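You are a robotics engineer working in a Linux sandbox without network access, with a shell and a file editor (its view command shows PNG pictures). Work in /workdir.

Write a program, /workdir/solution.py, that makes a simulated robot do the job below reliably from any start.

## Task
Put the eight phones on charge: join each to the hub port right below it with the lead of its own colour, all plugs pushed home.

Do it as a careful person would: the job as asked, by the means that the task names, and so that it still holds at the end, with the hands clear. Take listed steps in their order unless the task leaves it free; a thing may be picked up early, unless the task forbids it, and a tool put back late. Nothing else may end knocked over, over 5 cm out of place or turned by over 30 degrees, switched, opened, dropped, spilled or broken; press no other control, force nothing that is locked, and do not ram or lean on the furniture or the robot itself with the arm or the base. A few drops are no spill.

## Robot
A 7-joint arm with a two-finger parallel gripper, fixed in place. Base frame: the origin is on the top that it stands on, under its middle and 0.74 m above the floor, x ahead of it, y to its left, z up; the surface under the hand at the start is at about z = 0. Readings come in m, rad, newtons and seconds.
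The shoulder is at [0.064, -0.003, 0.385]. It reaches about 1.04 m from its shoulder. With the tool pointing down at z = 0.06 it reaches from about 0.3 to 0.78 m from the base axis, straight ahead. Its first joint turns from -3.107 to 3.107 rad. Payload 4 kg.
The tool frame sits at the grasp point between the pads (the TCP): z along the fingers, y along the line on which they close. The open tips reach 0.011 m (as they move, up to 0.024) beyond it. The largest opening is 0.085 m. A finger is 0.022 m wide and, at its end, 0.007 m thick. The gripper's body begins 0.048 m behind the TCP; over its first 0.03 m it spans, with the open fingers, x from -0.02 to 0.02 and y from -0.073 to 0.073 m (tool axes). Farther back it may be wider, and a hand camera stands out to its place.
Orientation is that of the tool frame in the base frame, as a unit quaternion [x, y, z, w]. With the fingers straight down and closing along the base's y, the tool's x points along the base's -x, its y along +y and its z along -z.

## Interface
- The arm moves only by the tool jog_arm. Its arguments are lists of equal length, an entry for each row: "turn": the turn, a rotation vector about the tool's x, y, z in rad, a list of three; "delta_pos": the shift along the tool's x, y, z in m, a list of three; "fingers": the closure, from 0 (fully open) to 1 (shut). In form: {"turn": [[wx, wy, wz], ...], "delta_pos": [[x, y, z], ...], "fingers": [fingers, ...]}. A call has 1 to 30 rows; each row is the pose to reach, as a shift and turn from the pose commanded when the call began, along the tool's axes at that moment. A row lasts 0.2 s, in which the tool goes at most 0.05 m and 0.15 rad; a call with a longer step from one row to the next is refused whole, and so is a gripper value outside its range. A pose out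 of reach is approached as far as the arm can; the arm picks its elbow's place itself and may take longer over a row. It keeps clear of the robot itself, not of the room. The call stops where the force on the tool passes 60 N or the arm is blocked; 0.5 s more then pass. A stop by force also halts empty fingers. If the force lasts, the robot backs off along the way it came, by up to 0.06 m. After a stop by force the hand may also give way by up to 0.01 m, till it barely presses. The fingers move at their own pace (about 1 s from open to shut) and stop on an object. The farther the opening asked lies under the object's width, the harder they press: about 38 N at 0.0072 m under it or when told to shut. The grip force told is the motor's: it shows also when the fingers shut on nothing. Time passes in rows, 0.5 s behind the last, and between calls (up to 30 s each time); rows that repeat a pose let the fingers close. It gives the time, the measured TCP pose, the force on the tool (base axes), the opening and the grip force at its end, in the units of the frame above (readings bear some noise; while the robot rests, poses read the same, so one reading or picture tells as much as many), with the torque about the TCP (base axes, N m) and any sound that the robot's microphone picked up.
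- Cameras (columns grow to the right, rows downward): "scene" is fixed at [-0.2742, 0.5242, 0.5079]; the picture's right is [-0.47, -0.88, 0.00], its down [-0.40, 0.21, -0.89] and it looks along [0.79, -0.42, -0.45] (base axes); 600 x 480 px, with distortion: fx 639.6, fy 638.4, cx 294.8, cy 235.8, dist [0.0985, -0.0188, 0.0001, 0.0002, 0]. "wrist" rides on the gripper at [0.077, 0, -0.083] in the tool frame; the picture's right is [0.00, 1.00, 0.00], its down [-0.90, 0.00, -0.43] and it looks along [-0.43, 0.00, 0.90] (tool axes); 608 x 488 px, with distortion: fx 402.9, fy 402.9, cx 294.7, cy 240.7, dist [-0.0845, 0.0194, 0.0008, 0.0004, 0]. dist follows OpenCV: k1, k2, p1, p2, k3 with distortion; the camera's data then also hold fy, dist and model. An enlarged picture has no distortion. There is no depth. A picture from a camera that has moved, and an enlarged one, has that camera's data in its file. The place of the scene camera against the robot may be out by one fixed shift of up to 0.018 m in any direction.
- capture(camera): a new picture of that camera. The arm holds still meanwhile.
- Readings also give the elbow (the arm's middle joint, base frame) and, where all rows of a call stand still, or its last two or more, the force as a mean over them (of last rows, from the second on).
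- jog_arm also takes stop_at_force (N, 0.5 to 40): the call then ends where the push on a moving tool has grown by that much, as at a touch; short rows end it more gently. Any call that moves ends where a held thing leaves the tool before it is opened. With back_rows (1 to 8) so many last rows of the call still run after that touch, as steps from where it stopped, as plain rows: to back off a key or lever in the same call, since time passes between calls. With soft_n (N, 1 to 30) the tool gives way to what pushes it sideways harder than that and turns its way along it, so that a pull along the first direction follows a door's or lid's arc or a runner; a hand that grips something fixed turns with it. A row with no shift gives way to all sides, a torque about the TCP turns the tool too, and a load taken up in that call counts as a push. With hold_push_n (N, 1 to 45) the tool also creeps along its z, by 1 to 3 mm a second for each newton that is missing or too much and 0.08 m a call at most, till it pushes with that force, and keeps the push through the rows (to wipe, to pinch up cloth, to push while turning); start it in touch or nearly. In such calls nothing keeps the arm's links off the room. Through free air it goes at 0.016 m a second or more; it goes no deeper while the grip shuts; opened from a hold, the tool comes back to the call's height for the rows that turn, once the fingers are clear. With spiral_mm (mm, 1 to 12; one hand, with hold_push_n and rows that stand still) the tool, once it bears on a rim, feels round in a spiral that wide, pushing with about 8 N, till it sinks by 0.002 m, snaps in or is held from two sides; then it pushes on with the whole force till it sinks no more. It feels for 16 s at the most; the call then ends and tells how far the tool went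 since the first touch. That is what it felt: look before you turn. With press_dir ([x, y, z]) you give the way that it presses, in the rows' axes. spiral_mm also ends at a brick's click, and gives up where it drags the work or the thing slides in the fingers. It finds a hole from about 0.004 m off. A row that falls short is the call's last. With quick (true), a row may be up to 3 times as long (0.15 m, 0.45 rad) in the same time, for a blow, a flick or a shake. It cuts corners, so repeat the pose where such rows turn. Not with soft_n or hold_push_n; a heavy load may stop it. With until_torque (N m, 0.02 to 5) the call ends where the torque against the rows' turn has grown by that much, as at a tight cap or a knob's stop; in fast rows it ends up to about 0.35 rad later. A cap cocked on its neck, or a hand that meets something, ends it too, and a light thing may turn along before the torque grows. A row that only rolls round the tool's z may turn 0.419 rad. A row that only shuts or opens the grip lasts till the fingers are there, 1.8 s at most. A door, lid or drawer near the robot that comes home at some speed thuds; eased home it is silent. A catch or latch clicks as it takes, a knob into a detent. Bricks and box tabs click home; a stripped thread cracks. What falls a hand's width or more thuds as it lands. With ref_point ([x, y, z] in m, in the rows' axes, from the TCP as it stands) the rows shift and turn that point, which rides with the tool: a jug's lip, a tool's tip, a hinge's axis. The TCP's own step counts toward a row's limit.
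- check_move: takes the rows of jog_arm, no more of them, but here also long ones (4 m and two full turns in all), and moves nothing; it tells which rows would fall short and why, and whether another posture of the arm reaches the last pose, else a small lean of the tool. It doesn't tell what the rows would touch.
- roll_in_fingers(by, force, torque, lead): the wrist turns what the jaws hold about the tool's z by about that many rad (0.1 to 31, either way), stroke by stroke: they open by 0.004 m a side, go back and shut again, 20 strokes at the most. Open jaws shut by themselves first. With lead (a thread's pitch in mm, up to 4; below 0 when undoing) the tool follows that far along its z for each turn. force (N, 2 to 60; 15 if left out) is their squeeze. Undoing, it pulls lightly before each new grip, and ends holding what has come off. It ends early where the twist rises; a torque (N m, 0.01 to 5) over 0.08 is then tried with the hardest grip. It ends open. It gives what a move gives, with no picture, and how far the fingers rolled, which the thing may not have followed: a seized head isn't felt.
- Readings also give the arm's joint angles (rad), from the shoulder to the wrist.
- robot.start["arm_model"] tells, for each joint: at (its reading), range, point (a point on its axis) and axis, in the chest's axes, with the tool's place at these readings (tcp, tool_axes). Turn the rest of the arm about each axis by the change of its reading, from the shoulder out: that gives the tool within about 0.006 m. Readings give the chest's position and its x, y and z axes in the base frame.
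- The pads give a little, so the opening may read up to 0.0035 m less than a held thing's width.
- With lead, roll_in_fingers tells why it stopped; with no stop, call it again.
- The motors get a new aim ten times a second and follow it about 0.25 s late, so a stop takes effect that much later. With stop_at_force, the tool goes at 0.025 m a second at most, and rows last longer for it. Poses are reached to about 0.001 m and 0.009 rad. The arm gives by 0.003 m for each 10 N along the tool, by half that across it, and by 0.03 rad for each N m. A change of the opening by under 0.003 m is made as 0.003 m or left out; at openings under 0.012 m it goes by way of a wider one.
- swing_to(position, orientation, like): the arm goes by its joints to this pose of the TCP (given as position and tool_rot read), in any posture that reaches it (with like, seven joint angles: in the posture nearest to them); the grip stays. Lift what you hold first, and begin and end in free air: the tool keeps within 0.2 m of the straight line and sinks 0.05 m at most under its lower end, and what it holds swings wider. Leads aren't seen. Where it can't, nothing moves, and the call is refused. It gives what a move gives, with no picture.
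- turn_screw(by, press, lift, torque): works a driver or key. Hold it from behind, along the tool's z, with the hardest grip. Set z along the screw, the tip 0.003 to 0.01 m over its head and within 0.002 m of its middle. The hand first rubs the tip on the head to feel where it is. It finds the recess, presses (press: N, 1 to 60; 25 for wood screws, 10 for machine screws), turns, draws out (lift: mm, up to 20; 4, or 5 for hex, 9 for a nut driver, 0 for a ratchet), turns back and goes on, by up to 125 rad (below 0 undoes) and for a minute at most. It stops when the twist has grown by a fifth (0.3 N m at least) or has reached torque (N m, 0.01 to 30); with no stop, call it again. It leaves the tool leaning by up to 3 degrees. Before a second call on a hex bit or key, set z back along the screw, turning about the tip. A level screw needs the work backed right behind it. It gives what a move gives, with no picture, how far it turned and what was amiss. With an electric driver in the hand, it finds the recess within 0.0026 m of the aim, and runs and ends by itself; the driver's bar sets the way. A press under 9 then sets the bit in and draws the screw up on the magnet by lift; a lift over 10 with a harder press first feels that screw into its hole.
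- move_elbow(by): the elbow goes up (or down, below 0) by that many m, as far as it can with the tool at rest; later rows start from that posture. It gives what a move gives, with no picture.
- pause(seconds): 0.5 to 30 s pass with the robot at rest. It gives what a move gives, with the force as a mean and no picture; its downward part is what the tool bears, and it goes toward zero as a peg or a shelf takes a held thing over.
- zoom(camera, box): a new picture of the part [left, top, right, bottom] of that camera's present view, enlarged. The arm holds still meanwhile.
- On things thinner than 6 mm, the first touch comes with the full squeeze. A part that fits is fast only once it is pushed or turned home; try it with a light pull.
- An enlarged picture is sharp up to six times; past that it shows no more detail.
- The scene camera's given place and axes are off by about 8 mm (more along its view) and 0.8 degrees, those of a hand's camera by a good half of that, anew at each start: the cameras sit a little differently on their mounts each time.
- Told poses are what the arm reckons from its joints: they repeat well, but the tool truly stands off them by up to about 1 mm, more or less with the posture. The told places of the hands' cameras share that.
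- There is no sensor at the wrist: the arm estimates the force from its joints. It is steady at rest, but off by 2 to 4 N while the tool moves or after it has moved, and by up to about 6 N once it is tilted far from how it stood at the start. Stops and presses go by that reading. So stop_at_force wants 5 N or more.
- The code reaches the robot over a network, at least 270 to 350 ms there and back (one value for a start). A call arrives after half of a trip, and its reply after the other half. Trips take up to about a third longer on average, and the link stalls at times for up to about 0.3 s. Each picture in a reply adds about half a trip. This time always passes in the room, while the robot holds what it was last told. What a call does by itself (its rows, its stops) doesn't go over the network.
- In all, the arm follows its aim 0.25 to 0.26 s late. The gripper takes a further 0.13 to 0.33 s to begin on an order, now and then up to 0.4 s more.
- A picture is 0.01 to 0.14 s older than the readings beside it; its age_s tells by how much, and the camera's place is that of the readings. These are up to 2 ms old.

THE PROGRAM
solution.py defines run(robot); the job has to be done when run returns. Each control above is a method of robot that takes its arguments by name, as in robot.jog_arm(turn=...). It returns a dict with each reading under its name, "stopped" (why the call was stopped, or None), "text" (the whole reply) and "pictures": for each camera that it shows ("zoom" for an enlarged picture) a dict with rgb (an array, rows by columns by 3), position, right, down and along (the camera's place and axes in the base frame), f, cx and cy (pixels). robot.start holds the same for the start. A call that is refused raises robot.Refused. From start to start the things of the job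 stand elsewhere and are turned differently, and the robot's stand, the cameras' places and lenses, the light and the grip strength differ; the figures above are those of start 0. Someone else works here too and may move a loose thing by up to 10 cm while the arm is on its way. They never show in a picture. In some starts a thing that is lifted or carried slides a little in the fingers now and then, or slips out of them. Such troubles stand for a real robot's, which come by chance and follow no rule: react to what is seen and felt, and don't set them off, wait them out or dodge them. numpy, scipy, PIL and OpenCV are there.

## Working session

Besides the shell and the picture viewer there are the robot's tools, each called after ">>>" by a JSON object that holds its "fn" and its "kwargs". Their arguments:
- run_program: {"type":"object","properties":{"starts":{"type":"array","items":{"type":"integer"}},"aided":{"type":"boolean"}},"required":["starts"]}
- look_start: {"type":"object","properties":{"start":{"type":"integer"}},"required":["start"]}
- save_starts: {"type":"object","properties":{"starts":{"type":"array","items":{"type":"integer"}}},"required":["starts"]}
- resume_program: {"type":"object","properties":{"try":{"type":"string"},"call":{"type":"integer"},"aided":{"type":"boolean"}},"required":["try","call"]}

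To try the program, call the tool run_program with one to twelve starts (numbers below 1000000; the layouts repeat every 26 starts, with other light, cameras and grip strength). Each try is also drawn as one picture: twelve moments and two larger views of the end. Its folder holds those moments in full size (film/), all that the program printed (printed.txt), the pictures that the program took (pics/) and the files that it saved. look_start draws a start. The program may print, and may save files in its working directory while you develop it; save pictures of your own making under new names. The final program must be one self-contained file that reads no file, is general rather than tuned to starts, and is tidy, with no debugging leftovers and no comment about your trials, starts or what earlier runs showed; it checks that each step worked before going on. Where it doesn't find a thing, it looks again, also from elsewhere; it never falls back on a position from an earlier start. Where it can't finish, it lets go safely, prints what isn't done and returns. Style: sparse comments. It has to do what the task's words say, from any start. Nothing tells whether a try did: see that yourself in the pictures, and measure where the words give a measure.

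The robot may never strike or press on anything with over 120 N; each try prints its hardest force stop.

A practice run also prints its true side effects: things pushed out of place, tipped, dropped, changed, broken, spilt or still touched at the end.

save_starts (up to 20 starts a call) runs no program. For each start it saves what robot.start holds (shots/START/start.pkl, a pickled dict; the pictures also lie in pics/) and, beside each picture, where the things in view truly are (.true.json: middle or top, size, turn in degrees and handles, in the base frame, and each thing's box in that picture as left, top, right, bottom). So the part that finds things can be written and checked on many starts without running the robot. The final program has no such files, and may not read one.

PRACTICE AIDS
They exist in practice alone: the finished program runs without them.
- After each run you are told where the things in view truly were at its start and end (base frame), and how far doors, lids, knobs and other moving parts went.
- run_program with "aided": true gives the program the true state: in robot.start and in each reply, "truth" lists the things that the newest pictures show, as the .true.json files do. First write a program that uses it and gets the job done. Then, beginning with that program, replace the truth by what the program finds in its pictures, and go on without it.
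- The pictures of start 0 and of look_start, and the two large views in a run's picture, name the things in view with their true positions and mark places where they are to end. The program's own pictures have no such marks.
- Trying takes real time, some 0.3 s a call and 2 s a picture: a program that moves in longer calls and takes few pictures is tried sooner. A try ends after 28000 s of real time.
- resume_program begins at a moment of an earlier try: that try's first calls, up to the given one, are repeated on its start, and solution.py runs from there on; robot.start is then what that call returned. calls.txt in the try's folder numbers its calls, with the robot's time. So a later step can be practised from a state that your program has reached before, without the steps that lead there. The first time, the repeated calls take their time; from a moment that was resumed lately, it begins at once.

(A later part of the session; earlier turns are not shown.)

View /workdir/v/m.jpg

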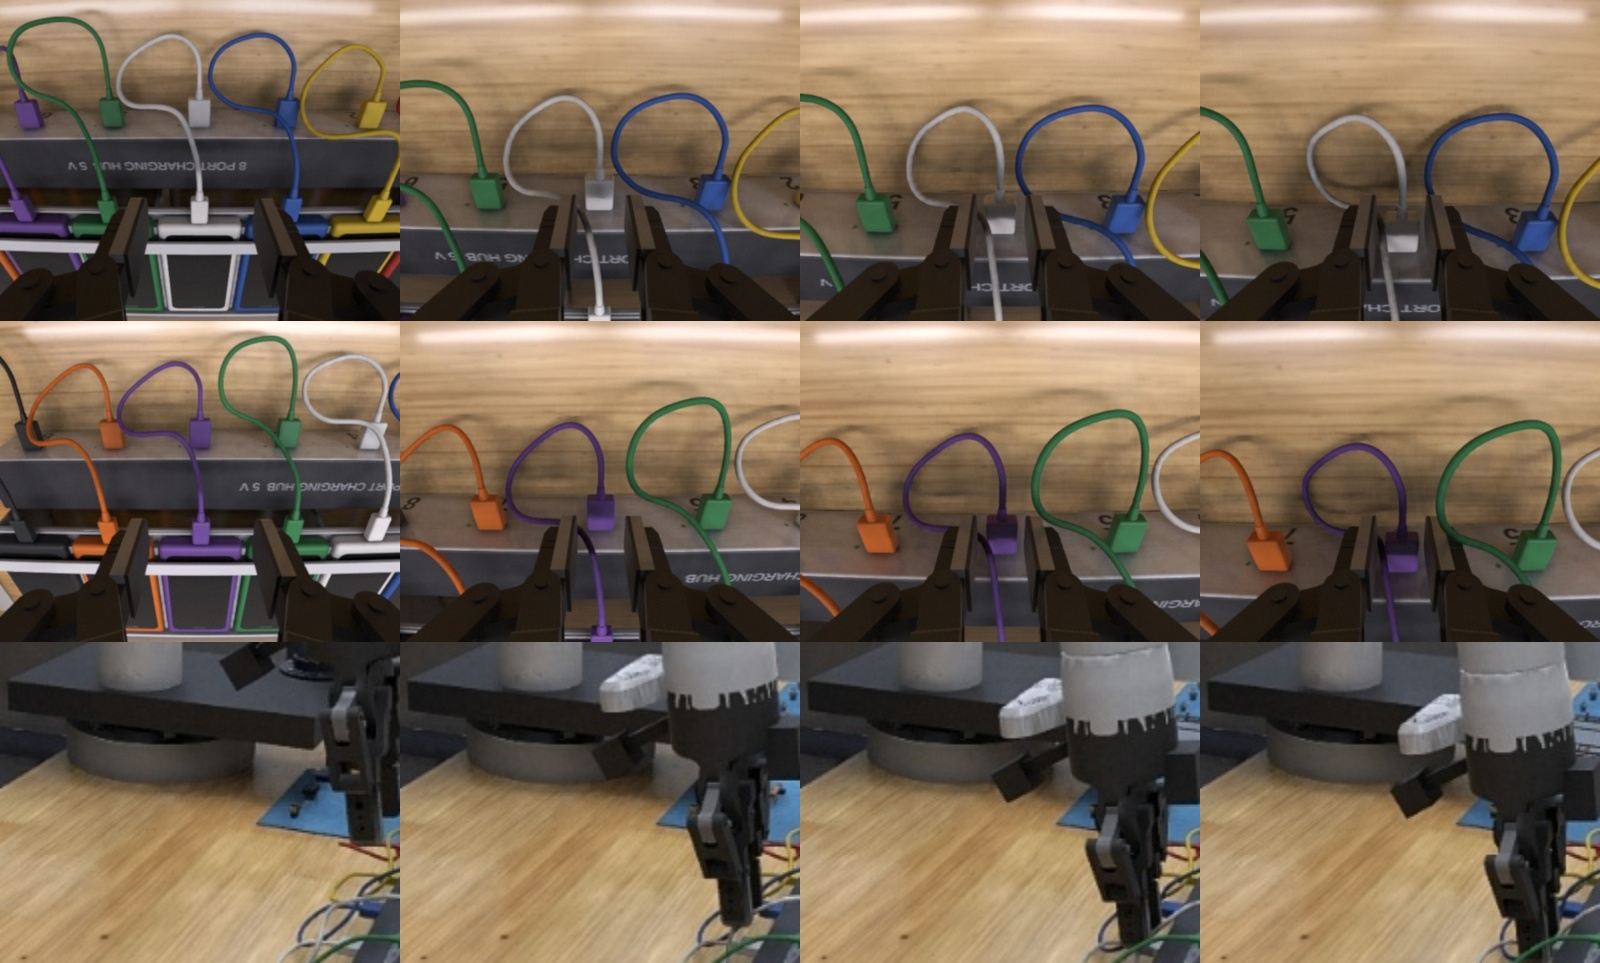

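```bash
cd /workdir && wc -l src/*.py && cat src/e_job.py
```

```text
  302 src/a_base.py
  234 src/b_bench.py
  435 src/c_leads.py
  309 src/d_hand.py
   52 src/dev.py
  373 src/e_job.py
 1705 total


# The job

MOST_OVERLAP = 0.016
MIDDLE = round(CABLE / CABLE_STEP / 2)
CLEARING = Frame([0.046, -0.092, 0.0], -0.55)
SCANS = (
    [(x, y, 0.25) for x, y in ((0.12, -0.37), (0.06, -0.22), (0.24, -0.22), (0.42, -0.22), (0.37, -0.37))],
    [(x, y, 0.19) for y, way in ((-0.4, -1), (-0.27, 1), (-0.14, -1))
     for x in (0.02, 0.17, 0.32, 0.47)[::way]],
)


def in_zone(points, k):
    """Which points lie where the k-th lead is laid while it is plugged in."""
    return (np.abs(points[..., 0] - k * PITCH - 0.04) < 0.07) & (points[..., 1] > -0.185)


def touching(one, other):
    gaps = np.linalg.norm(one.points[:, None] - other.points, axis=2) - one.radii[:, None] - other.radii
    return np.nonzero(gaps < -0.001)


def covers(one, other):
    mine, theirs = touching(one, other)
    return len(mine) > 0 and one.shown[mine].min() > other.shown[theirs].min()


def finger_room(plug, leads):
    """The room left between the opened fingers and whatever lies beside the plug or cable."""
    points = np.vstack([lead.points for lead in leads.values()])
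    radii = np.concatenate([lead.radii for lead in leads.values()])
    across, along = np.abs((points - plug.centre[:2]) @ turn_z(plug.yaw)[:2, :2] + [0, 0.006]).T
    beside = across > 0.004
    outer = max(plug.kind.width + SLACK, 0.013) / 2 + FINGER_THICK
    gaps = np.hypot(np.maximum(across - outer, 0), np.maximum(along - FINGER_HALF, 0)) - radii
    return gaps[beside].min(initial=1.0)


def turned_over(lead):
    return curl(lead.cable) < -0.5


def side_by_side(lead):
    """Whether both plugs show, uncrossed, with the small one to the right of the wide one."""
    wide, small = lead.plugs.get(WIDE), lead.plugs.get(SMALL)
    return (wide and small and not turned_over(lead)
            and (small.centre - wide.centre) @ leftward(wide.yaw) < -0.008)


def cord_at(cable, index):
    way = cable[index - 2] - cable[index + 2]
    return Plug(CORD, np.append(cable[index, :2], 0.002), np.arctan2(-way[0], way[1]))


class Job:
    def __init__(self, arm):
        self.arm = arm
        phone_ports, colours = survey(arm)
        self.seats = {(k, kind): seat(kind, ports[k]) for k in range(PORTS)
                      for kind, ports in ((WIDE, port_places(0)), (SMALL, phone_ports))}
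        self.palette = Palette(colours)
        self.hand = Hand(arm, self.palette)
        self.table, self.standoffs = None, {}
        self.presses, self.unplugs, self.lifts, self.spreads, self.draws = (Counter() for _ in range(5))

    def pending(self, k):
        """The plugs not yet home. One that has had a second, firm push gets a wider margin."""
        return [kind for kind in (WIDE, SMALL)
                if self.standoffs.get((k, kind), np.inf) > (NEARLY_FLUSH if self.presses[k, kind] else FLUSH)]

    def plugged(self, k):
        return [kind for kind in (WIDE, SMALL) if (k, kind) in self.standoffs]

    def avoid_all_but(self, k):
        """Keep the hand clear of the seated plugs, except for those of the k-th lead."""
        self.hand.obstacles = obstacles([self.seats[key] for key in self.standoffs if key[0] != k])

    def inspect(self, k):
        """See whether the plugs put into the k-th pair of ports are there, and how far they stand out."""
        arm = self.arm
        for kind in self.plugged(k):
            goal, spot = self.seats[k, kind], np.array([k * PITCH - 0.04, 0.03, 0.16])
            arm.set_opening(OPENING)
            if np.linalg.norm(arm.aim - spot) > 0.005:
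                self.hand.go(spot, 0.0, 0.15)
            self.standoffs[k, kind] = standoff(Closeup(arm.zoom(goal.centre), self.palette, k), goal)
            if self.standoffs[k, kind] is None:
                del self.standoffs[k, kind]
        note('inspect', k, [round(float(self.standoffs.get((k, kind), -1)) * 1000, 1) for kind in (WIDE, SMALL)])

    def scan(self):
        """Map the table, from more places if a loose lead does not show whole."""
        arm = self.arm
        doubtful = [k for k in range(PORTS) if not self.plugged(k)]
        self.hand.rise(0.22)
        arm.set_opening(OPENING)
        views, leads = [], {}
        for places in SCANS:
            for place in np.array(places):
                if not views:
                    arm.swing(place, 0.0, 0.15)
                arm.travel((place, 0.0, 0.15))
                views.append(arm.look())
            self.table = TableMap(views, self.palette)
            for k, lead in self.table.leads(doubtful).items():
                leads[k] = max(leads.get(k, lead), lead, key=lambda one: len(one.plugs) + one.support)
            note('scan', ' '.join('%d:%d/%.1f' % (k, len(lead.plugs), lead.support) for k, lead in leads.items()), picture(self.table, leads))
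            doubtful = [k for k in doubtful
                        if k not in leads or len(leads[k].plugs) < 2 or leads[k].support < 0.15]
            if not doubtful:
                break
        return leads

    def free_spot(self, k, now, leads, holds):
        """Where the k-th lead can wait for its turn, as a frame at its bend, and whether to drag it there."""
        table, lead = self.table, leads[k]
        taken = (~table.wood).astype(np.uint8)
        for j in set(leads) - {k}:
            for pixel, radius in zip(table.pixels(leads[j].points), leads[j].radii):
                cv2.circle(taken, pixel.astype(int), int(radius / table.RES) + 2, 1, -1)
        room = cv2.distanceTransform(1 - taken, cv2.DIST_L2, 3) * table.RES
        narrow = grid([-0.033, 0, 0], 0.011 * X, 0.014 * Y, 7, 11).reshape(-1, 3)
        splayed = narrow * [1.7, 1, 1] + 0.02 * X
        start = lead.cable[MIDDLE] * [1, 1, 0]
        yaws = [plug.yaw for plug in lead.plugs.values()]
        trails = (side_by_side(lead) and not self.unplugs[k]
                  and abs(np.mean(yaws)) < 0.8 and np.abs(yaws).max() < 1.3)

        def cost(points):
            crowding = np.mean(np.maximum(1 - read(room, table.pixels(points)) / 0.025, 0) ** 2)
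            return 2 * crowding + sum(in_zone(points, j).any() for j in range(now, k + 1))

        options = []
        for yaw in (0.0, np.pi / 2):
            for bend in grid([0.06, -0.43, 0], 0.02 * X, 0.02 * Y, 23, 11).reshape(-1, 3):
                spot, shift = Frame(bend, yaw), bend - start
                effort = 0.3 + 0.01 * yaw + 0.02 * abs(bend[0] - 0.25)
                options.append((cost(spot.out(splayed)) + effort, spot, False))
                if trails and not yaw and abs(shift[0]) < -0.7 * shift[1] - 0.03:
                    way = read(room, table.pixels(np.linspace(start, bend, 30)))
                    effort = 2 * np.mean(way < 0.012) + 0.5 * abs(shift[0]) - 0.1 * shift[1]
                    options.append((cost(spot.out(narrow)) + effort, spot, True))
        for _, spot, dragged in sorted(options, key=lambda option: option[0]):
            bend = Plug(CORD, spot.origin + 0.002 * Z, spot.yaw + np.pi / 2)
            wide = Plug(WIDE, spot.out([-0.02 if dragged else 0.03, 0.12, 0.004]), spot.yaw)
            if (self.hand.can_hold(bend, self.hand.tilt_for(holds[dragged]))
                    and self.hand.best_tilt(wide, self.seats[k, WIDE]) is not None):
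                return spot, dragged
        raise Setback('there is no room to put a lead aside')

    def best_cord(self, cable, indices, leads):
        """The first of these places on a cable that has room for the fingers, or nearly so."""
        def cost(rank):
            cord = cords[rank]
            return rank + 8000 * max(0.003 - finger_room(cord, leads), 0) + 4000 * self.table.overlap(cord)

        cords = [cord_at(cable, index) for index in indices]
        ranked = [cords[rank] for rank in sorted(range(len(cords)), key=cost)]
        return next((cord for cord in ranked if self.hand.best_tilt(cord) is not None), ranked[0])

    def park(self, k, now, leads):
        """Put a lead aside: dragged by its middle, or lifted off centre so that its plugs land apart."""
        hand, lead = self.hand, leads[k]
        holds = [self.best_cord(lead.cable, sorted(range(7, 48), key=lambda index: abs(index - aim)), leads)
                 for aim in (MIDDLE + 8, MIDDLE)]
        spot, dragged = self.free_spot(k, now, leads, holds)
        cord, self.unplugs[k], self.spreads[k] = holds[dragged], 0, 0
        note('park', k, 'drag' if dragged else 'lift', cord.centre, spot.origin, spot.yaw)
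        hand.take_cord(k, cord, lead)
        if dragged:
            hand.drag(cord, (spot.origin - lead.cable[MIDDLE]) * [1, 1, 0])
        else:
            self.lifts[k] += 1
            hand.move_by_bend(spot)

    def spread(self, k, leads):
        """Draw the small plug away from the wide one by its cable, to make room for a finger."""
        hand = self.hand
        self.spreads[k] += 1
        cord = self.best_cord(leads[k].cable[::-1], range(5, 20), leads)
        note('park', k, 'spread', cord.centre, cord.yaw)
        hand.take_cord(k, cord, leads[k])
        hand.drag(cord, -0.015 * (1 + self.spreads[k]) * leftward(cord.yaw))

    def can_take(self, k, plug):
        """Whether a plug can be taken and brought to its port past the lead's other, seated plug."""
        hand, others = self.hand, self.hand.obstacles
        mate = self.seats[k, WIDE if plug.kind is SMALL else SMALL]
        hand.obstacles = np.vstack([others, obstacles([mate])])
        target = hand.within_grasp(plug, self.seats[k, plug.kind])
        hand.obstacles = others
        return target is not None and self.table.overlap(plug) < MOST_OVERLAP

    def first_plug(self, k, misses):
        """Clear the way for the k-th lead, or else plug it into the hub."""
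        hand, goal = self.hand, self.seats[k, WIDE]
        leads = self.scan()
        if k not in leads:
            raise Setback('its lead is not to be seen')
        first = next((j for j in leads if j != k and in_zone(leads[j].points, k).any()), k)
        for _ in leads:
            first = next((j for j in leads if j != first and covers(leads[j], leads[first])), first)
        wide, small = leads[k].plugs.get(WIDE), leads[k].plugs.get(SMALL)
        if (first != k or wide is None or misses % 3 == 2 or self.unplugs[k] > 1
                or (turned_over(leads[k]) and self.lifts[k] < 2)
                or self.table.overlap(wide) > MOST_OVERLAP or hand.best_tilt(wide, goal) is None):
            return self.park(first, k, leads)
        if (finger_room(wide, {k: leads[k]}) < 0.001 and self.spreads[k] < 3 and side_by_side(leads[k])
                and small.centre[1] > -0.36):
            return self.spread(k, leads)
        if finger_room(wide, leads) < 0.001:
            return self.park(k, k, leads)
        wide = hand.take(k, wide, goal)
        if (small and np.linalg.norm((wide.centre - goal.centre)[:2]) < 0.06 and abs(wide.yaw) < 0.5
                and self.can_take(k, small)):
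            hand.lift_to_port(wide, goal)
        else:
            hand.lay_at_hub(goal)
        self.plug_in(k)

    def second_plug(self, k, kind):
        """Plug in the free end of a lead; if that cannot be got at, pull the other end out again."""
        arm, hand, goal = self.arm, self.hand, self.seats[k, kind]
        near, on_hub = np.array([[0.05, -0.075, 0.0], [0.01, 0.025, HUB_TOP]]) + k * PITCH * X
        arm.set_opening(OPENING)
        for offset, yaw in (([-0.02, -0.04, 0.16], 0.0), ([0.02, -0.12, 0.17], 0.2),
                            ([-0.06, -0.02, 0.15], -0.3), ([0.06, -0.02, 0.15], 0.0)):
            hand.go(near + offset, yaw, 0.1)
            view = arm.look()
            plug = (find_plug(view, self.palette, k, kind, near, 0.12)
                    or find_plug(view, self.palette, k, kind, on_hub, 0.04))
            if plug:
                break
        takeable = plug and self.can_take(k, plug)
        self.avoid_all_but(None)
        if takeable:
            hand.lift_to_port(hand.take(k, plug, goal), goal)
            return self.plug_in(k)
        note('EV cannot', plug and (plug.centre - k * PITCH * X, round(plug.yaw, 2)))
        if not (plug and kind is SMALL and self.draws[k] < 2 and self.draw_out(k, plug, view)):
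            self.unplug(k, self.plugged(k)[0])

    def draw_out(self, k, plug, view):
        """Drag the small plug into the open by its cable; False if that cannot be got at either."""
        hand, table = self.hand, TableMap([view], self.palette)
        lead = table.trace(table.likeness(k), [plug])
        on_table = np.linalg.norm(lead.points - plug.centre[:2], axis=1) < 0.08
        lead = lead._replace(shown=lead.shown * on_table)
        for index in range(2, 12):
            cord = cord_at(lead.cable[::-1], index)
            place = CLEARING.out([0, -0.017 - index * CABLE_STEP, 0.002]) + k * PITCH * X
            goal = Plug(CORD, place, CLEARING.yaw)
            hold = hand.within_grasp(cord, goal)
            if hold and hold.centre[1] < 0 and finger_room(cord, {k: lead}) > 0.003:
                note('EV draw', index, hold.centre - k * PITCH * X, hold.yaw, hold.yaw - cord.yaw)
                self.draws[k] += 1
                hand.take_cord(k, hold, lead, goal, wider=0.003 + 0.02 * abs(hold.yaw - cord.yaw))
                hand.drag(hold, goal.centre - hold.centre, wrap(goal.yaw - hold.yaw))
                self.inspect(k)
                return True
        return False

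    def take_plugged(self, k, kind, from_side=False):
        goal = self.seats[k, kind]
        self.avoid_all_but(k)
        self.hand.take_from_port(goal._replace(centre=goal.centre - self.standoffs[k, kind] * Y), from_side)

    def let_go(self, k):
        """Put a held plug down where it lies flat and is easy to take again."""
        if not set(self.plugged(k)) - {self.hand.held}:
            place, yaw = [0.01, -0.075, 0.0], 0.0
        elif self.hand.held is SMALL and self.arm.aim[2] > HUB_TOP:
            place, yaw = [0.01, 0.015, HUB_TOP], 0.15
        else:
            place, yaw = CLEARING.origin, CLEARING.yaw
        self.hand.let_go(Frame(place + k * PITCH * X, yaw))

    def unplug(self, k, kind):
        """Pull a plug out again, after those of the next lead; the first time, lay the lead anew at once."""
        note('EV unplug', len(self.plugged(k + 1)))
        in_the_way = self.plugged(k + 1)
        if in_the_way:
            k, kind = k + 1, in_the_way[-1]
        self.unplugs[k], self.draws[k] = self.unplugs[k] + 1, 0
        self.take_plugged(k, kind, from_side=k > 0 and self.plugged(k) == [WIDE])
        self.hand.pull_out()
        if self.plugged(k) == [WIDE] and self.unplugs[k] == 1 and not in_the_way:
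            self.hand.lay_at_hub(self.seats[k, WIDE])
            self.plug_in(k)
        else:
            self.let_go(k)
            self.inspect(k)
        self.inspect(k - 1)

    def plug_in(self, k):
        hand, kind = self.hand, self.hand.held
        self.standoffs[k, kind], self.presses[k, kind] = kind.nose, 0
        if not hand.insert(self.seats[k, kind]):
            raise Setback('the plug did not go in')
        hand.release()
        self.inspect(k)

    def press_home(self, k, kind):
        note('EV press')
        self.presses[k, kind] += 1
        self.take_plugged(k, kind)
        self.hand.push(self.hand.pose(self.seats[k, kind].centre)[0])
        self.hand.release()
        self.inspect(k)

    def step(self, k, misses):
        """Do the next thing that the k-th lead needs, after so many setbacks in a row."""
        kind, plugged = self.pending(k)[0], self.plugged(k)
        self.avoid_all_but(k)
        if not plugged:
            self.first_plug(k, misses)
        elif kind in plugged and self.presses[k, kind] < 3:
            self.press_home(k, kind)
        elif kind in plugged:
            self.unplug(k, kind)
        elif misses % 3 == 2:
            self.unplug(k, plugged[0])
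        else:
            self.second_plug(k, kind)

    def connect(self, k):
        """Work on the k-th lead until its plugs are seen to be home, or the last lead's are no longer."""
        misses, before = 0, self.plugged(k - 1)
        for turn in range(24):
            try:
                if misses or not turn:
                    self.inspect(k)
                if not self.pending(k) or misses > 5 or self.plugged(k - 1) != before:
                    return
                self.step(k, misses)
                misses = 0
            except (Setback, ValueError, self.arm.robot.Refused) as setback:
                note('SETBACK', k, setback, traceback.format_exc() if isinstance(setback, ValueError) else '')
                print(f'Setback at port {k + 1}: {setback}')
                misses += 1
                self.let_go(k)

    def work(self):
        """Take the phones in their order, going back to any whose plugs have come loose since."""
        tries = Counter()
        while True:
            todo = [k for k in range(PORTS) if self.pending(k) and tries[k] < 4]
            if todo:
                tries[todo[0]] += 1
                note('=== port', todo[0], self.arm.reading['clock'])
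                self.connect(todo[0])
                self.inspect(todo[0] - 1)
                continue
            for k in reversed(range(PORTS)):
                self.inspect(k)
            if not any(self.pending(k) and tries[k] < 4 for k in range(PORTS)):
                return


def run(robot):
    arm, job = Arm(robot), None
    try:
        job = Job(arm)
        job.work()
    except (Trouble, Setback, robot.Refused) as trouble:
        print('Stopped:', trouble)
        if job:
            job.hand.let_go()
    arm.move(np.append(arm.aim[:2], max(arm.aim[2], 0.25)))
    undone = [k + 1 for k in range(PORTS) if not job or job.pending(k)]
    print(f'Not on charge: the phones at ports {undone}.' if undone else 'All phones are on charge.')
```

```bash
cd /workdir && cat src/d_hand.py && cat x14.py xres.py
```

```text
# Taking, laying down and plugging in

SLACK = 0.007
TILTS = np.arange(-0.5, 0.66, 0.05)
TURNS = sorted(np.arange(-9, 10) * 0.05, key=abs)
DOWNWARD = np.array([[0.0, 0.0, 0.06], [0.0, 0.0, 0.018]])
SIDEWAYS = np.array([[0.035, 0.0, 0.06], [0.035, 0.0, 0.02], [0.03, 0.0, 0.0105], [0.02, 0.0, 0.0105],
                     [0.01, 0.0, 0.0105], [0.0, 0.0, 0.0105], [0.0, 0.0, 0.0105]])
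BRUSH_PATH = np.array([[0.0, -0.03, 0.0], [0.028, -0.03, 0.0], [0.028, -0.004, 0.0], [-0.006, -0.004, 0.0]])
LAY_PATH = np.array([[0.015, -0.01, 0.22], [0.015, -0.01, 0.16], [0.015, -0.04, 0.14],
                     [0.015, -0.12, 0.07], [0.015, -0.1, 0.02], [0.0, 0.0, 0.0]])


def seat(kind, port):
    return Plug(kind, port - BODY / 2 * Y)


def grip_point(plug, tilt):
    """Where the TCP stands when the very tips of the pads hold the plug by its sides."""
    rise = FINGER_HALF * np.sin(tilt)
    tip = [0, max(rise, 0) - 0.0083, 0.001 + abs(rise) - plug.kind.height / 2]
    return plug.centre + plug_axes(plug) @ (tip - TIP_SHUT * tool_axes(0, tilt)[:, 2])


def obstacles(plugged):
    """Points on the hub, on the rack and round the plugs in their ports, with what lies under them."""
    section = [(-0.002, 0.01), (-0.002, 0.049), (0.053, 0.049), (0.053, 0.1), (0.12, 0.11)]
    points = [grid([-0.045, y, z], 0.01 * X, 0, 56, 1)[0] for start, end in zip(section, section[1:])
              for y, z in np.linspace(start, end, 8)]
    for plug in plugged:
        for side in (-1, 1):
            corner = plug.centre + [side * (plug.kind.width / 2 + 0.002), -0.024, 0.005]
            points.append(grid(corner, 0.008 * Y, -0.009 * Z, 5, 4).reshape(-1, 3))
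    return np.vstack(points)


def collides(plug, tilt, points):
    """Whether the hand or its camera would touch any of the points while it grips the plug."""
    x, y, z = ((points - grip_point(plug, tilt)) @ tool_axes(plug.yaw, tilt - plug.pitch)).T
    jaw = (plug.kind.width + SLACK) / 2
    levels = [-0.08, -0.048, -0.025, -0.012, 0.004, 0.024]
    depth = np.interp(z, levels, [0.035, 0.02, 0.015, 0.012, 0.011, 0.011], right=0)
    width = np.interp(z, levels, [0.068, 0.06, jaw + 0.036, jaw + 0.018, jaw + 0.012, jaw + 0.008])
    camera = (z < -0.06) & (np.abs(x - 0.05) < 0.05) & (np.abs(y) < 0.045)
    return bool((camera | ((np.abs(x) < depth) & (np.abs(y) < width))).any())


class Hand:
    def __init__(self, arm, palette):
        self.arm, self.palette = arm, palette
        self.held, self.tilt, self.offset = None, 0.0, np.zeros(3)
        self.obstacles = obstacles([])

    def strain(self, plug, tilt):
        return self.arm.stretch(grip_point(plug, tilt), tool_axes(plug.yaw, tilt - plug.pitch))

    def can_hold(self, plug, tilt):
        return self.strain(plug, tilt) < 0.015 and not collides(plug, tilt, self.obstacles)

    def best_tilt(self, *plugs):
        """The most comfortable tilt at which the hand can hold every one of these, or None."""
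        def discomfort(tilt):
            return abs(tilt - 0.15) + 12 * sum(max(self.strain(plug, tilt) + 0.025, 0) for plug in plugs)

        return next((tilt for tilt in sorted(TILTS, key=discomfort)
                     if all(self.can_hold(plug, tilt) for plug in plugs)), None)

    def within_grasp(self, plug, goal):
        """The plug, turned as little as the arm's reach demands of the closing pads; or None."""
        turned = (plug._replace(yaw=plug.yaw + turn) for turn in TURNS)
        return next((plug for plug in turned if self.best_tilt(plug, goal) is not None), None)

    def tilt_for(self, *plugs):
        tilt = self.best_tilt(*plugs)
        if tilt is None:
            raise Setback('the hand cannot get at it')
        return tilt

    def pose(self, centre, yaw=0.0):
        """The tool's pose that puts the held thing there, level."""
        return centre - tool_axes(yaw, self.tilt) @ self.offset, self.arm.wound(yaw, centre), self.tilt

    def rise(self, height, **options):
        arm = self.arm
        if arm.aim[2] < height - 0.005:
            arm.travel((np.append(arm.aim[:2], height), arm.yaw, arm.tilt), **options)

    def go(self, spot, yaw, tilt):
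        """Move the empty hand, high above everything if it has far to go."""
        arm = self.arm
        if np.linalg.norm((arm.aim - spot)[:2]) > 0.12 or abs(arm.yaw - yaw) > 0.6:
            self.rise(0.15)
            arm.travel((np.append(spot[:2], max(spot[2], 0.15)), yaw, tilt), (spot, yaw, tilt))
        else:
            arm.travel((spot, yaw, tilt))

    def hover(self, plug, tilt):
        """Stand over a plug, so that the camera sees it from behind."""
        yaw = self.arm.wound(plug.yaw, plug.centre)
        self.go(plug.centre + 0.115 * Z + (0.018 - 0.07 * tilt) * heading(yaw), yaw, tilt)

    def take(self, k, plug, goal):
        """Measure a loose plug from beside and behind, and grip it as its goal requires."""
        arm = self.arm
        arm.set_opening(0.05)
        yaw = arm.wound(plug.yaw, plug.centre)
        beside = min((plug.centre + 0.135 * Z + side * leftward(yaw) for side in (-0.1, 0.1)),
                     key=lambda spot: max(arm.stretch(spot, tool_axes(yaw, 0.15)), -0.02) + 0.01 * spot[1])
        self.go(beside, yaw, 0.15)
        seen = find_plug(arm.look(), self.palette, k, plug.kind, plug.centre, 0.015) or plug
        closeups = [Closeup(arm.zoom(seen.centre), self.palette, k)]
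        note('side', seen is not plug)
        plug = max((fit_pose(closeups, guess._replace(yaw=guess.yaw + turn))
                    for guess in (seen, plug) for turn in (0, np.pi)), key=lambda fit: fit.score)
        note('side', plug.score)
        if plug.score < 0.68:
            raise Setback('the plug is no longer there')
        target = self.within_grasp(plug, goal) or plug
        self.hover(target, self.tilt_for(target, goal))
        closeups.append(Closeup(arm.zoom(plug.centre), self.palette, k))
        plug = fit_pose(closeups, plug)
        note('close', k, plug.kind.name, plug.centre - k * PITCH * X, 'yaw %.0f pitch %.0f score %.2f' % (np.degrees(plug.yaw), np.degrees(plug.pitch), plug.score), check(arm, k, plug))
        if plug.score < 0.74:
            raise Setback('the plug does not show clearly')
        target = self.within_grasp(plug, goal) or plug
        note('turn', target.yaw - plug.yaw)
        # Pads that turn a plug as they close also squeeze it forward.
        turn = abs(target.yaw - plug.yaw)
        squeezed = target._replace(centre=target.centre + 0.007 * turn * heading(target.yaw))
        if self.grip(squeezed, self.tilt_for(target, goal), wider=0.015 * turn) > 0.002:
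            raise Setback('a finger has landed on something')
        return target

    def take_cord(self, k, cord, lead, *goals, wider=0.0):
        tilt = self.tilt_for(cord, *goals)
        self.arm.set_opening(0.05)
        self.hover(cord, tilt)
        shift = find_shift(self.arm.look(), self.palette, k, lead)
        if shift is None:
            raise Setback('the lead is no longer there')
        self.grip(cord._replace(centre=cord.centre + shift), tilt, wider=wider)

    def take_from_port(self, plug, from_side):
        """Grip a plug that is in its port; coming from the side brushes the neighbour's loop off it."""
        tilt = self.tilt_for(plug)
        self.arm.set_opening(0.05)
        self.hover(plug, tilt)
        self.grip(plug, tilt, shift=-0.003 * Y - 0.004 * Z, approach=SIDEWAYS if from_side else DOWNWARD)

    def grip(self, plug, tilt, shift=0.0, wider=0.0, approach=DOWNWARD):
        """Close the fingers on a plug or cable. Returns how far the hand was deflected."""
        arm = self.arm
        point = grip_point(plug, tilt) + shift
        attitude = arm.wound(plug.yaw, plug.centre), tilt - plug.pitch
        arm.set_opening(max(plug.kind.width + SLACK, 0.013) + wider)
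        arm.travel(*[(point + offset, *attitude) for offset in approach], step=0.02)
        arm.travel((point, *attitude), step=0.005, stop_at_force=12)
        if np.linalg.norm(arm.position - point) > 0.003:
            raise Setback('the hand did not get there')
        arm.set_opening(0)
        arm.move(arm.aim, hold=3, loaded=True)
        note('grip', plug.kind.name, arm.width, 'tilt %.2f strain %.3f' % (tilt, self.strain(plug, tilt)), arm.force, (arm.position - point) * 1000, np.round(arm.reading['joint angles'], 1))
        if plug.kind is not CORD and abs(arm.width - plug.kind.width) > 0.0015:
            raise Setback('the plug is not square in the fingers')
        self.held, self.tilt = plug.kind, arm.tilt + plug.pitch
        self.offset = (plug.centre - arm.position) @ arm.axes * [1, 0, 1]
        return np.linalg.norm(arm.position - point)

    def open_slightly(self):
        arm = self.arm
        arm.set_opening(max(arm.width + SLACK, 0.013))
        arm.move(arm.aim, hold=3, loaded=True)
        arm.resync()

    def release(self):
        arm, self.held = self.arm, None
        self.open_slightly()
        arm.move(np.append(arm.aim[:2], max(arm.aim[2] + 0.04, 0.13)), step=0.02)

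    def set_down(self):
        arm = self.arm
        tips = TIP_SHUT * np.cos(self.tilt) + FINGER_HALF * abs(np.sin(self.tilt))
        floor = floor_at(arm.position + arm.axes @ self.offset)
        height = floor + max(self.pose(self.held.height / 2 * Z)[0][2], tips) + 0.001
        arm.move(np.append(arm.aim[:2], height), step=0.006, stop_at_force=8, loaded=True)
        self.release()

    def let_go(self, spot=None):
        """Put down whatever is still held; a plug goes to the spot if that is near."""
        arm = self.arm
        if self.held is None or arm.width < 0.0005 or 'left the tool' in (arm.reading['stopped'] or ''):
            return self.release()
        if spot and self.held is not CORD and np.linalg.norm((arm.aim - spot.origin)[:2]) < 0.17:
            there, yaw, tilt = self.pose(spot.origin + 0.02 * Z, spot.yaw)
            x, y, z = arm.aim
            back = np.array([x, min(y - 0.015, there[1] + 0.03), max(z, there[2] - 0.01)])
            arm.follow([(back, arm.aim_axes), (there, tool_axes(yaw, tilt))],
                       step=0.01, stop_at_force=20, loaded=True)
        self.set_down()

    def pull_out(self):
        """Draw the held plug just clear of its port, and away from the neighbour's loop."""
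        arm = self.arm
        out = arm.position - (self.held.nose + 0.008) * Y
        arm.travel((out, 0.0, self.tilt), (out + 0.015 * X, 0.0, self.tilt), step=0.005, stop_at_force=25)

    def carry(self, centre, yaw):
        """Bring a hanging lead to a place, keeping well back from the hub on the way."""
        arm = self.arm
        goal, yaw, tilt = self.pose(centre, yaw)
        back = [np.array([x, min(y, -0.13), z]) for x, y, z in (arm.aim, goal)]
        arm.travel((back[0], arm.yaw, tilt), (back[1], yaw, tilt), (goal, yaw, tilt), step=0.03)

    def lay_at_hub(self, goal):
        """Let the lead hang from its wide plug, then lay it down as a U on the way to the port."""
        first, *rest = goal.centre - 0.025 * Y + LAY_PATH
        self.rise(0.27, step=0.025)
        self.carry(first, 0.0)
        self.arm.travel(*map(self.pose, rest), step=0.015)

    def lift_to_port(self, plug, goal):
        """Bring a plug that lies nearby to the front of its port."""
        front = goal.centre - 0.028 * Y + 0.002 * Z
        x, y, z = plug.centre
        y = min(y - 0.005, front[1])
        self.arm.travel(self.pose([x, y, z + 0.025], plug.yaw),
                        self.pose([0.8 * x + 0.2 * front[0], y, front[2]], plug.yaw / 2),
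                        self.pose(front), step=0.015)

    def drag(self, cord, shift, turn=0.0):
        self.arm.travel(*[self.pose(cord.centre + 0.008 * Z + share * shift, cord.yaw + share ** 2 * turn)
                          for share in (0, 0.5, 1)], step=0.015)
        self.set_down()

    def move_by_bend(self, spot):
        """Let a lead hang from its bend, and lay it down with the bend at the spot."""
        yaw = spot.yaw + np.pi / 2
        self.rise(0.2, step=0.02)
        self.carry(spot.out([0, 0.12, 0.18]), yaw)
        path = ([0, 0.12, 0.14], [0, 0.08, 0.115], [0, 0.02, 0.06], [0, 0, 0.02])
        self.arm.travel(*[self.pose(spot.out(point), yaw) for point in path], step=0.015)
        self.set_down()

    def push(self, home, regrip=True):
        """Push the held plug straight at its port, ever harder; True if it went in."""
        arm, nose = self.arm, self.held.nose
        rest, snapped, short = arm.force, False, (home - arm.position)[1]
        for force in (5, 9, 13, 17, 21, 25, 28):
            aim = home - np.clip(short - 0.002, 0, nose - 0.002) * Y + arm.give(force * Y)
            if not arm.move(aim, step=0.003, hold=1, loaded=True):
                raise Setback(arm.reading['stopped'])
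            snapped |= 'snap' in arm.reading['text']
            push, short = (rest - arm.force)[1], (home - arm.position)[1]
            note('  push', force, round(push, 1), round(short * 1000, 1), snapped, np.round((arm.position - home)[::2] * 1000, 1), np.round((rest - arm.force)[::2], 1))
            if (push > 10 and short > nose - 0.0016) or (push > 18 and short < -0.0005) or short < -0.004:
                break
        arm.move(arm.position, step=0.004, hold=1, loaded=True)
        if snapped or 'snap' in arm.reading['text']:
            return True
        if short < 0.002 and regrip:
            if not self.holds_fast():
                raise Setback('the plug has shifted in the fingers')
            self.shift_grip(home - 0.0035 * Y - 0.003 * Z)
            self.push(home - 0.003 * Z, regrip=False)
        return short < 0.002

    def shift_grip(self, point):
        """Take a fresh hold of a plug that has stuck in its port and slid between the fingers."""
        arm = self.arm
        note('EV regrip')
        self.open_slightly()
        arm.travel((point, 0.0, self.tilt), step=0.004, hold=1)
        arm.set_opening(0)
        arm.move(arm.aim, hold=3, loaded=True)

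    def holds_fast(self):
        """Whether the held plug withstands a light pull."""
        arm, start = self.arm, self.arm.position
        pull = arm.give(-6 * Y)
        arm.move(start + pull, step=0.003, hold=2, loaded=True)
        followed = (arm.position - start)[1] / pull[1]
        note('EV pull', followed)
        arm.move(start, step=0.003, hold=1, loaded=True)
        return followed < 0.6

    def insert(self, goal):
        """Sight the port past the held plug and plug it in; after a miss, feel all round."""
        arm, nose = self.arm, self.held.nose
        home = self.pose(goal.centre)[0]
        aside = 0.5 * (arm.outlook().origin - arm.position)[0]
        arm.travel((home + [aside, -nose - 0.012, -0.004], 0.0, self.tilt), step=0.006, hold=1)
        port = find_port(arm.zoom(mouth(goal)), mouth(goal), goal.kind.opening, 0.004)
        note('sight', None if port is None else np.round((port - mouth(goal)) * 1000, 1), self.tilt)
        if port is not None:
            home += port - mouth(goal)
        else:
            # The last lead's loop may hang over the port: brush it aside.
            arm.travel(*[(point, 0.0, self.tilt) for point in home - nose * Y + BRUSH_PATH], step=0.008)
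        for offset in (0 * Z, Z, -Z, X, -X):
            front = home + 0.0025 * offset - (nose + 0.004) * Y
            for _ in range(2):
                arm.travel((front, 0.0, self.tilt), step=0.006, hold=1)
            note('before', check(arm, None, Plug(self.held, arm.position + arm.axes @ self.offset), look=True))
            if self.push(home + 0.0025 * offset):
                return True
            arm.move(front, step=0.004, loaded=True)
        return False
exec(open('/workdir/xres.py').read())
def run(robot):
    job = resumed(robot, 340); hand, arm = job.hand, job.arm
    for k in (2, 3, 4, 5):
        note('=== port', k, 0)
        goal = job.seats[k, WIDE]; job.avoid_all_but(k)
        tilt = hand.tilt_for(goal); arm.set_opening(0.05); hand.hover(goal, tilt); snap(arm, '%da' % k)
        point = grip_point(goal, tilt) - 0.003 * Y - 0.004 * Z
        arm.set_opening(0.023)
        arm.travel((point + 0.06 * Z, 0, tilt), (point + 0.03 * Z, 0, tilt), step=0.02); snap(arm, '%db' % k)
        arm.travel((point + 0.012 * Z, 0, tilt), step=0.02); snap(arm, '%dc' % k); note(arm.force)
        arm.travel((point, 0, tilt), step=0.005); snap(arm, '%dd' % k); note(arm.force)
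        hand.release(); job.inspect(k)
def resumed(robot, s):
    d = pickle.load(open('/workdir/res047.pkl', 'rb'))[s]
    if 'arm_model' not in robot.start:
        robot.start['arm_model'] = pickle.load(open('/workdir/shots/%d/start.pkl' % s, 'rb'))['arm_model']
    arm = Arm(robot)
    arm.use_frame(Frame(*d['frame'])); arm.mount_error = d['mount']; arm.calibrated = True; arm.yaw = 0.0
    globals()['survey'] = lambda arm: (d['ports'], d['colours'])
    job = Job(arm); arm.look()
    job.standoffs = {(k, kind): 0.0 for k in range(PORTS) for kind in (WIDE, SMALL)}
    return job
def snap(arm, tag):
    for cam in ('wrist', 'scene'):
        cv2.imwrite('%s_%s.jpg' % (cam, tag), arm.robot.capture(camera=cam)['pictures'][cam]['rgb'][:, :, ::-1])
```

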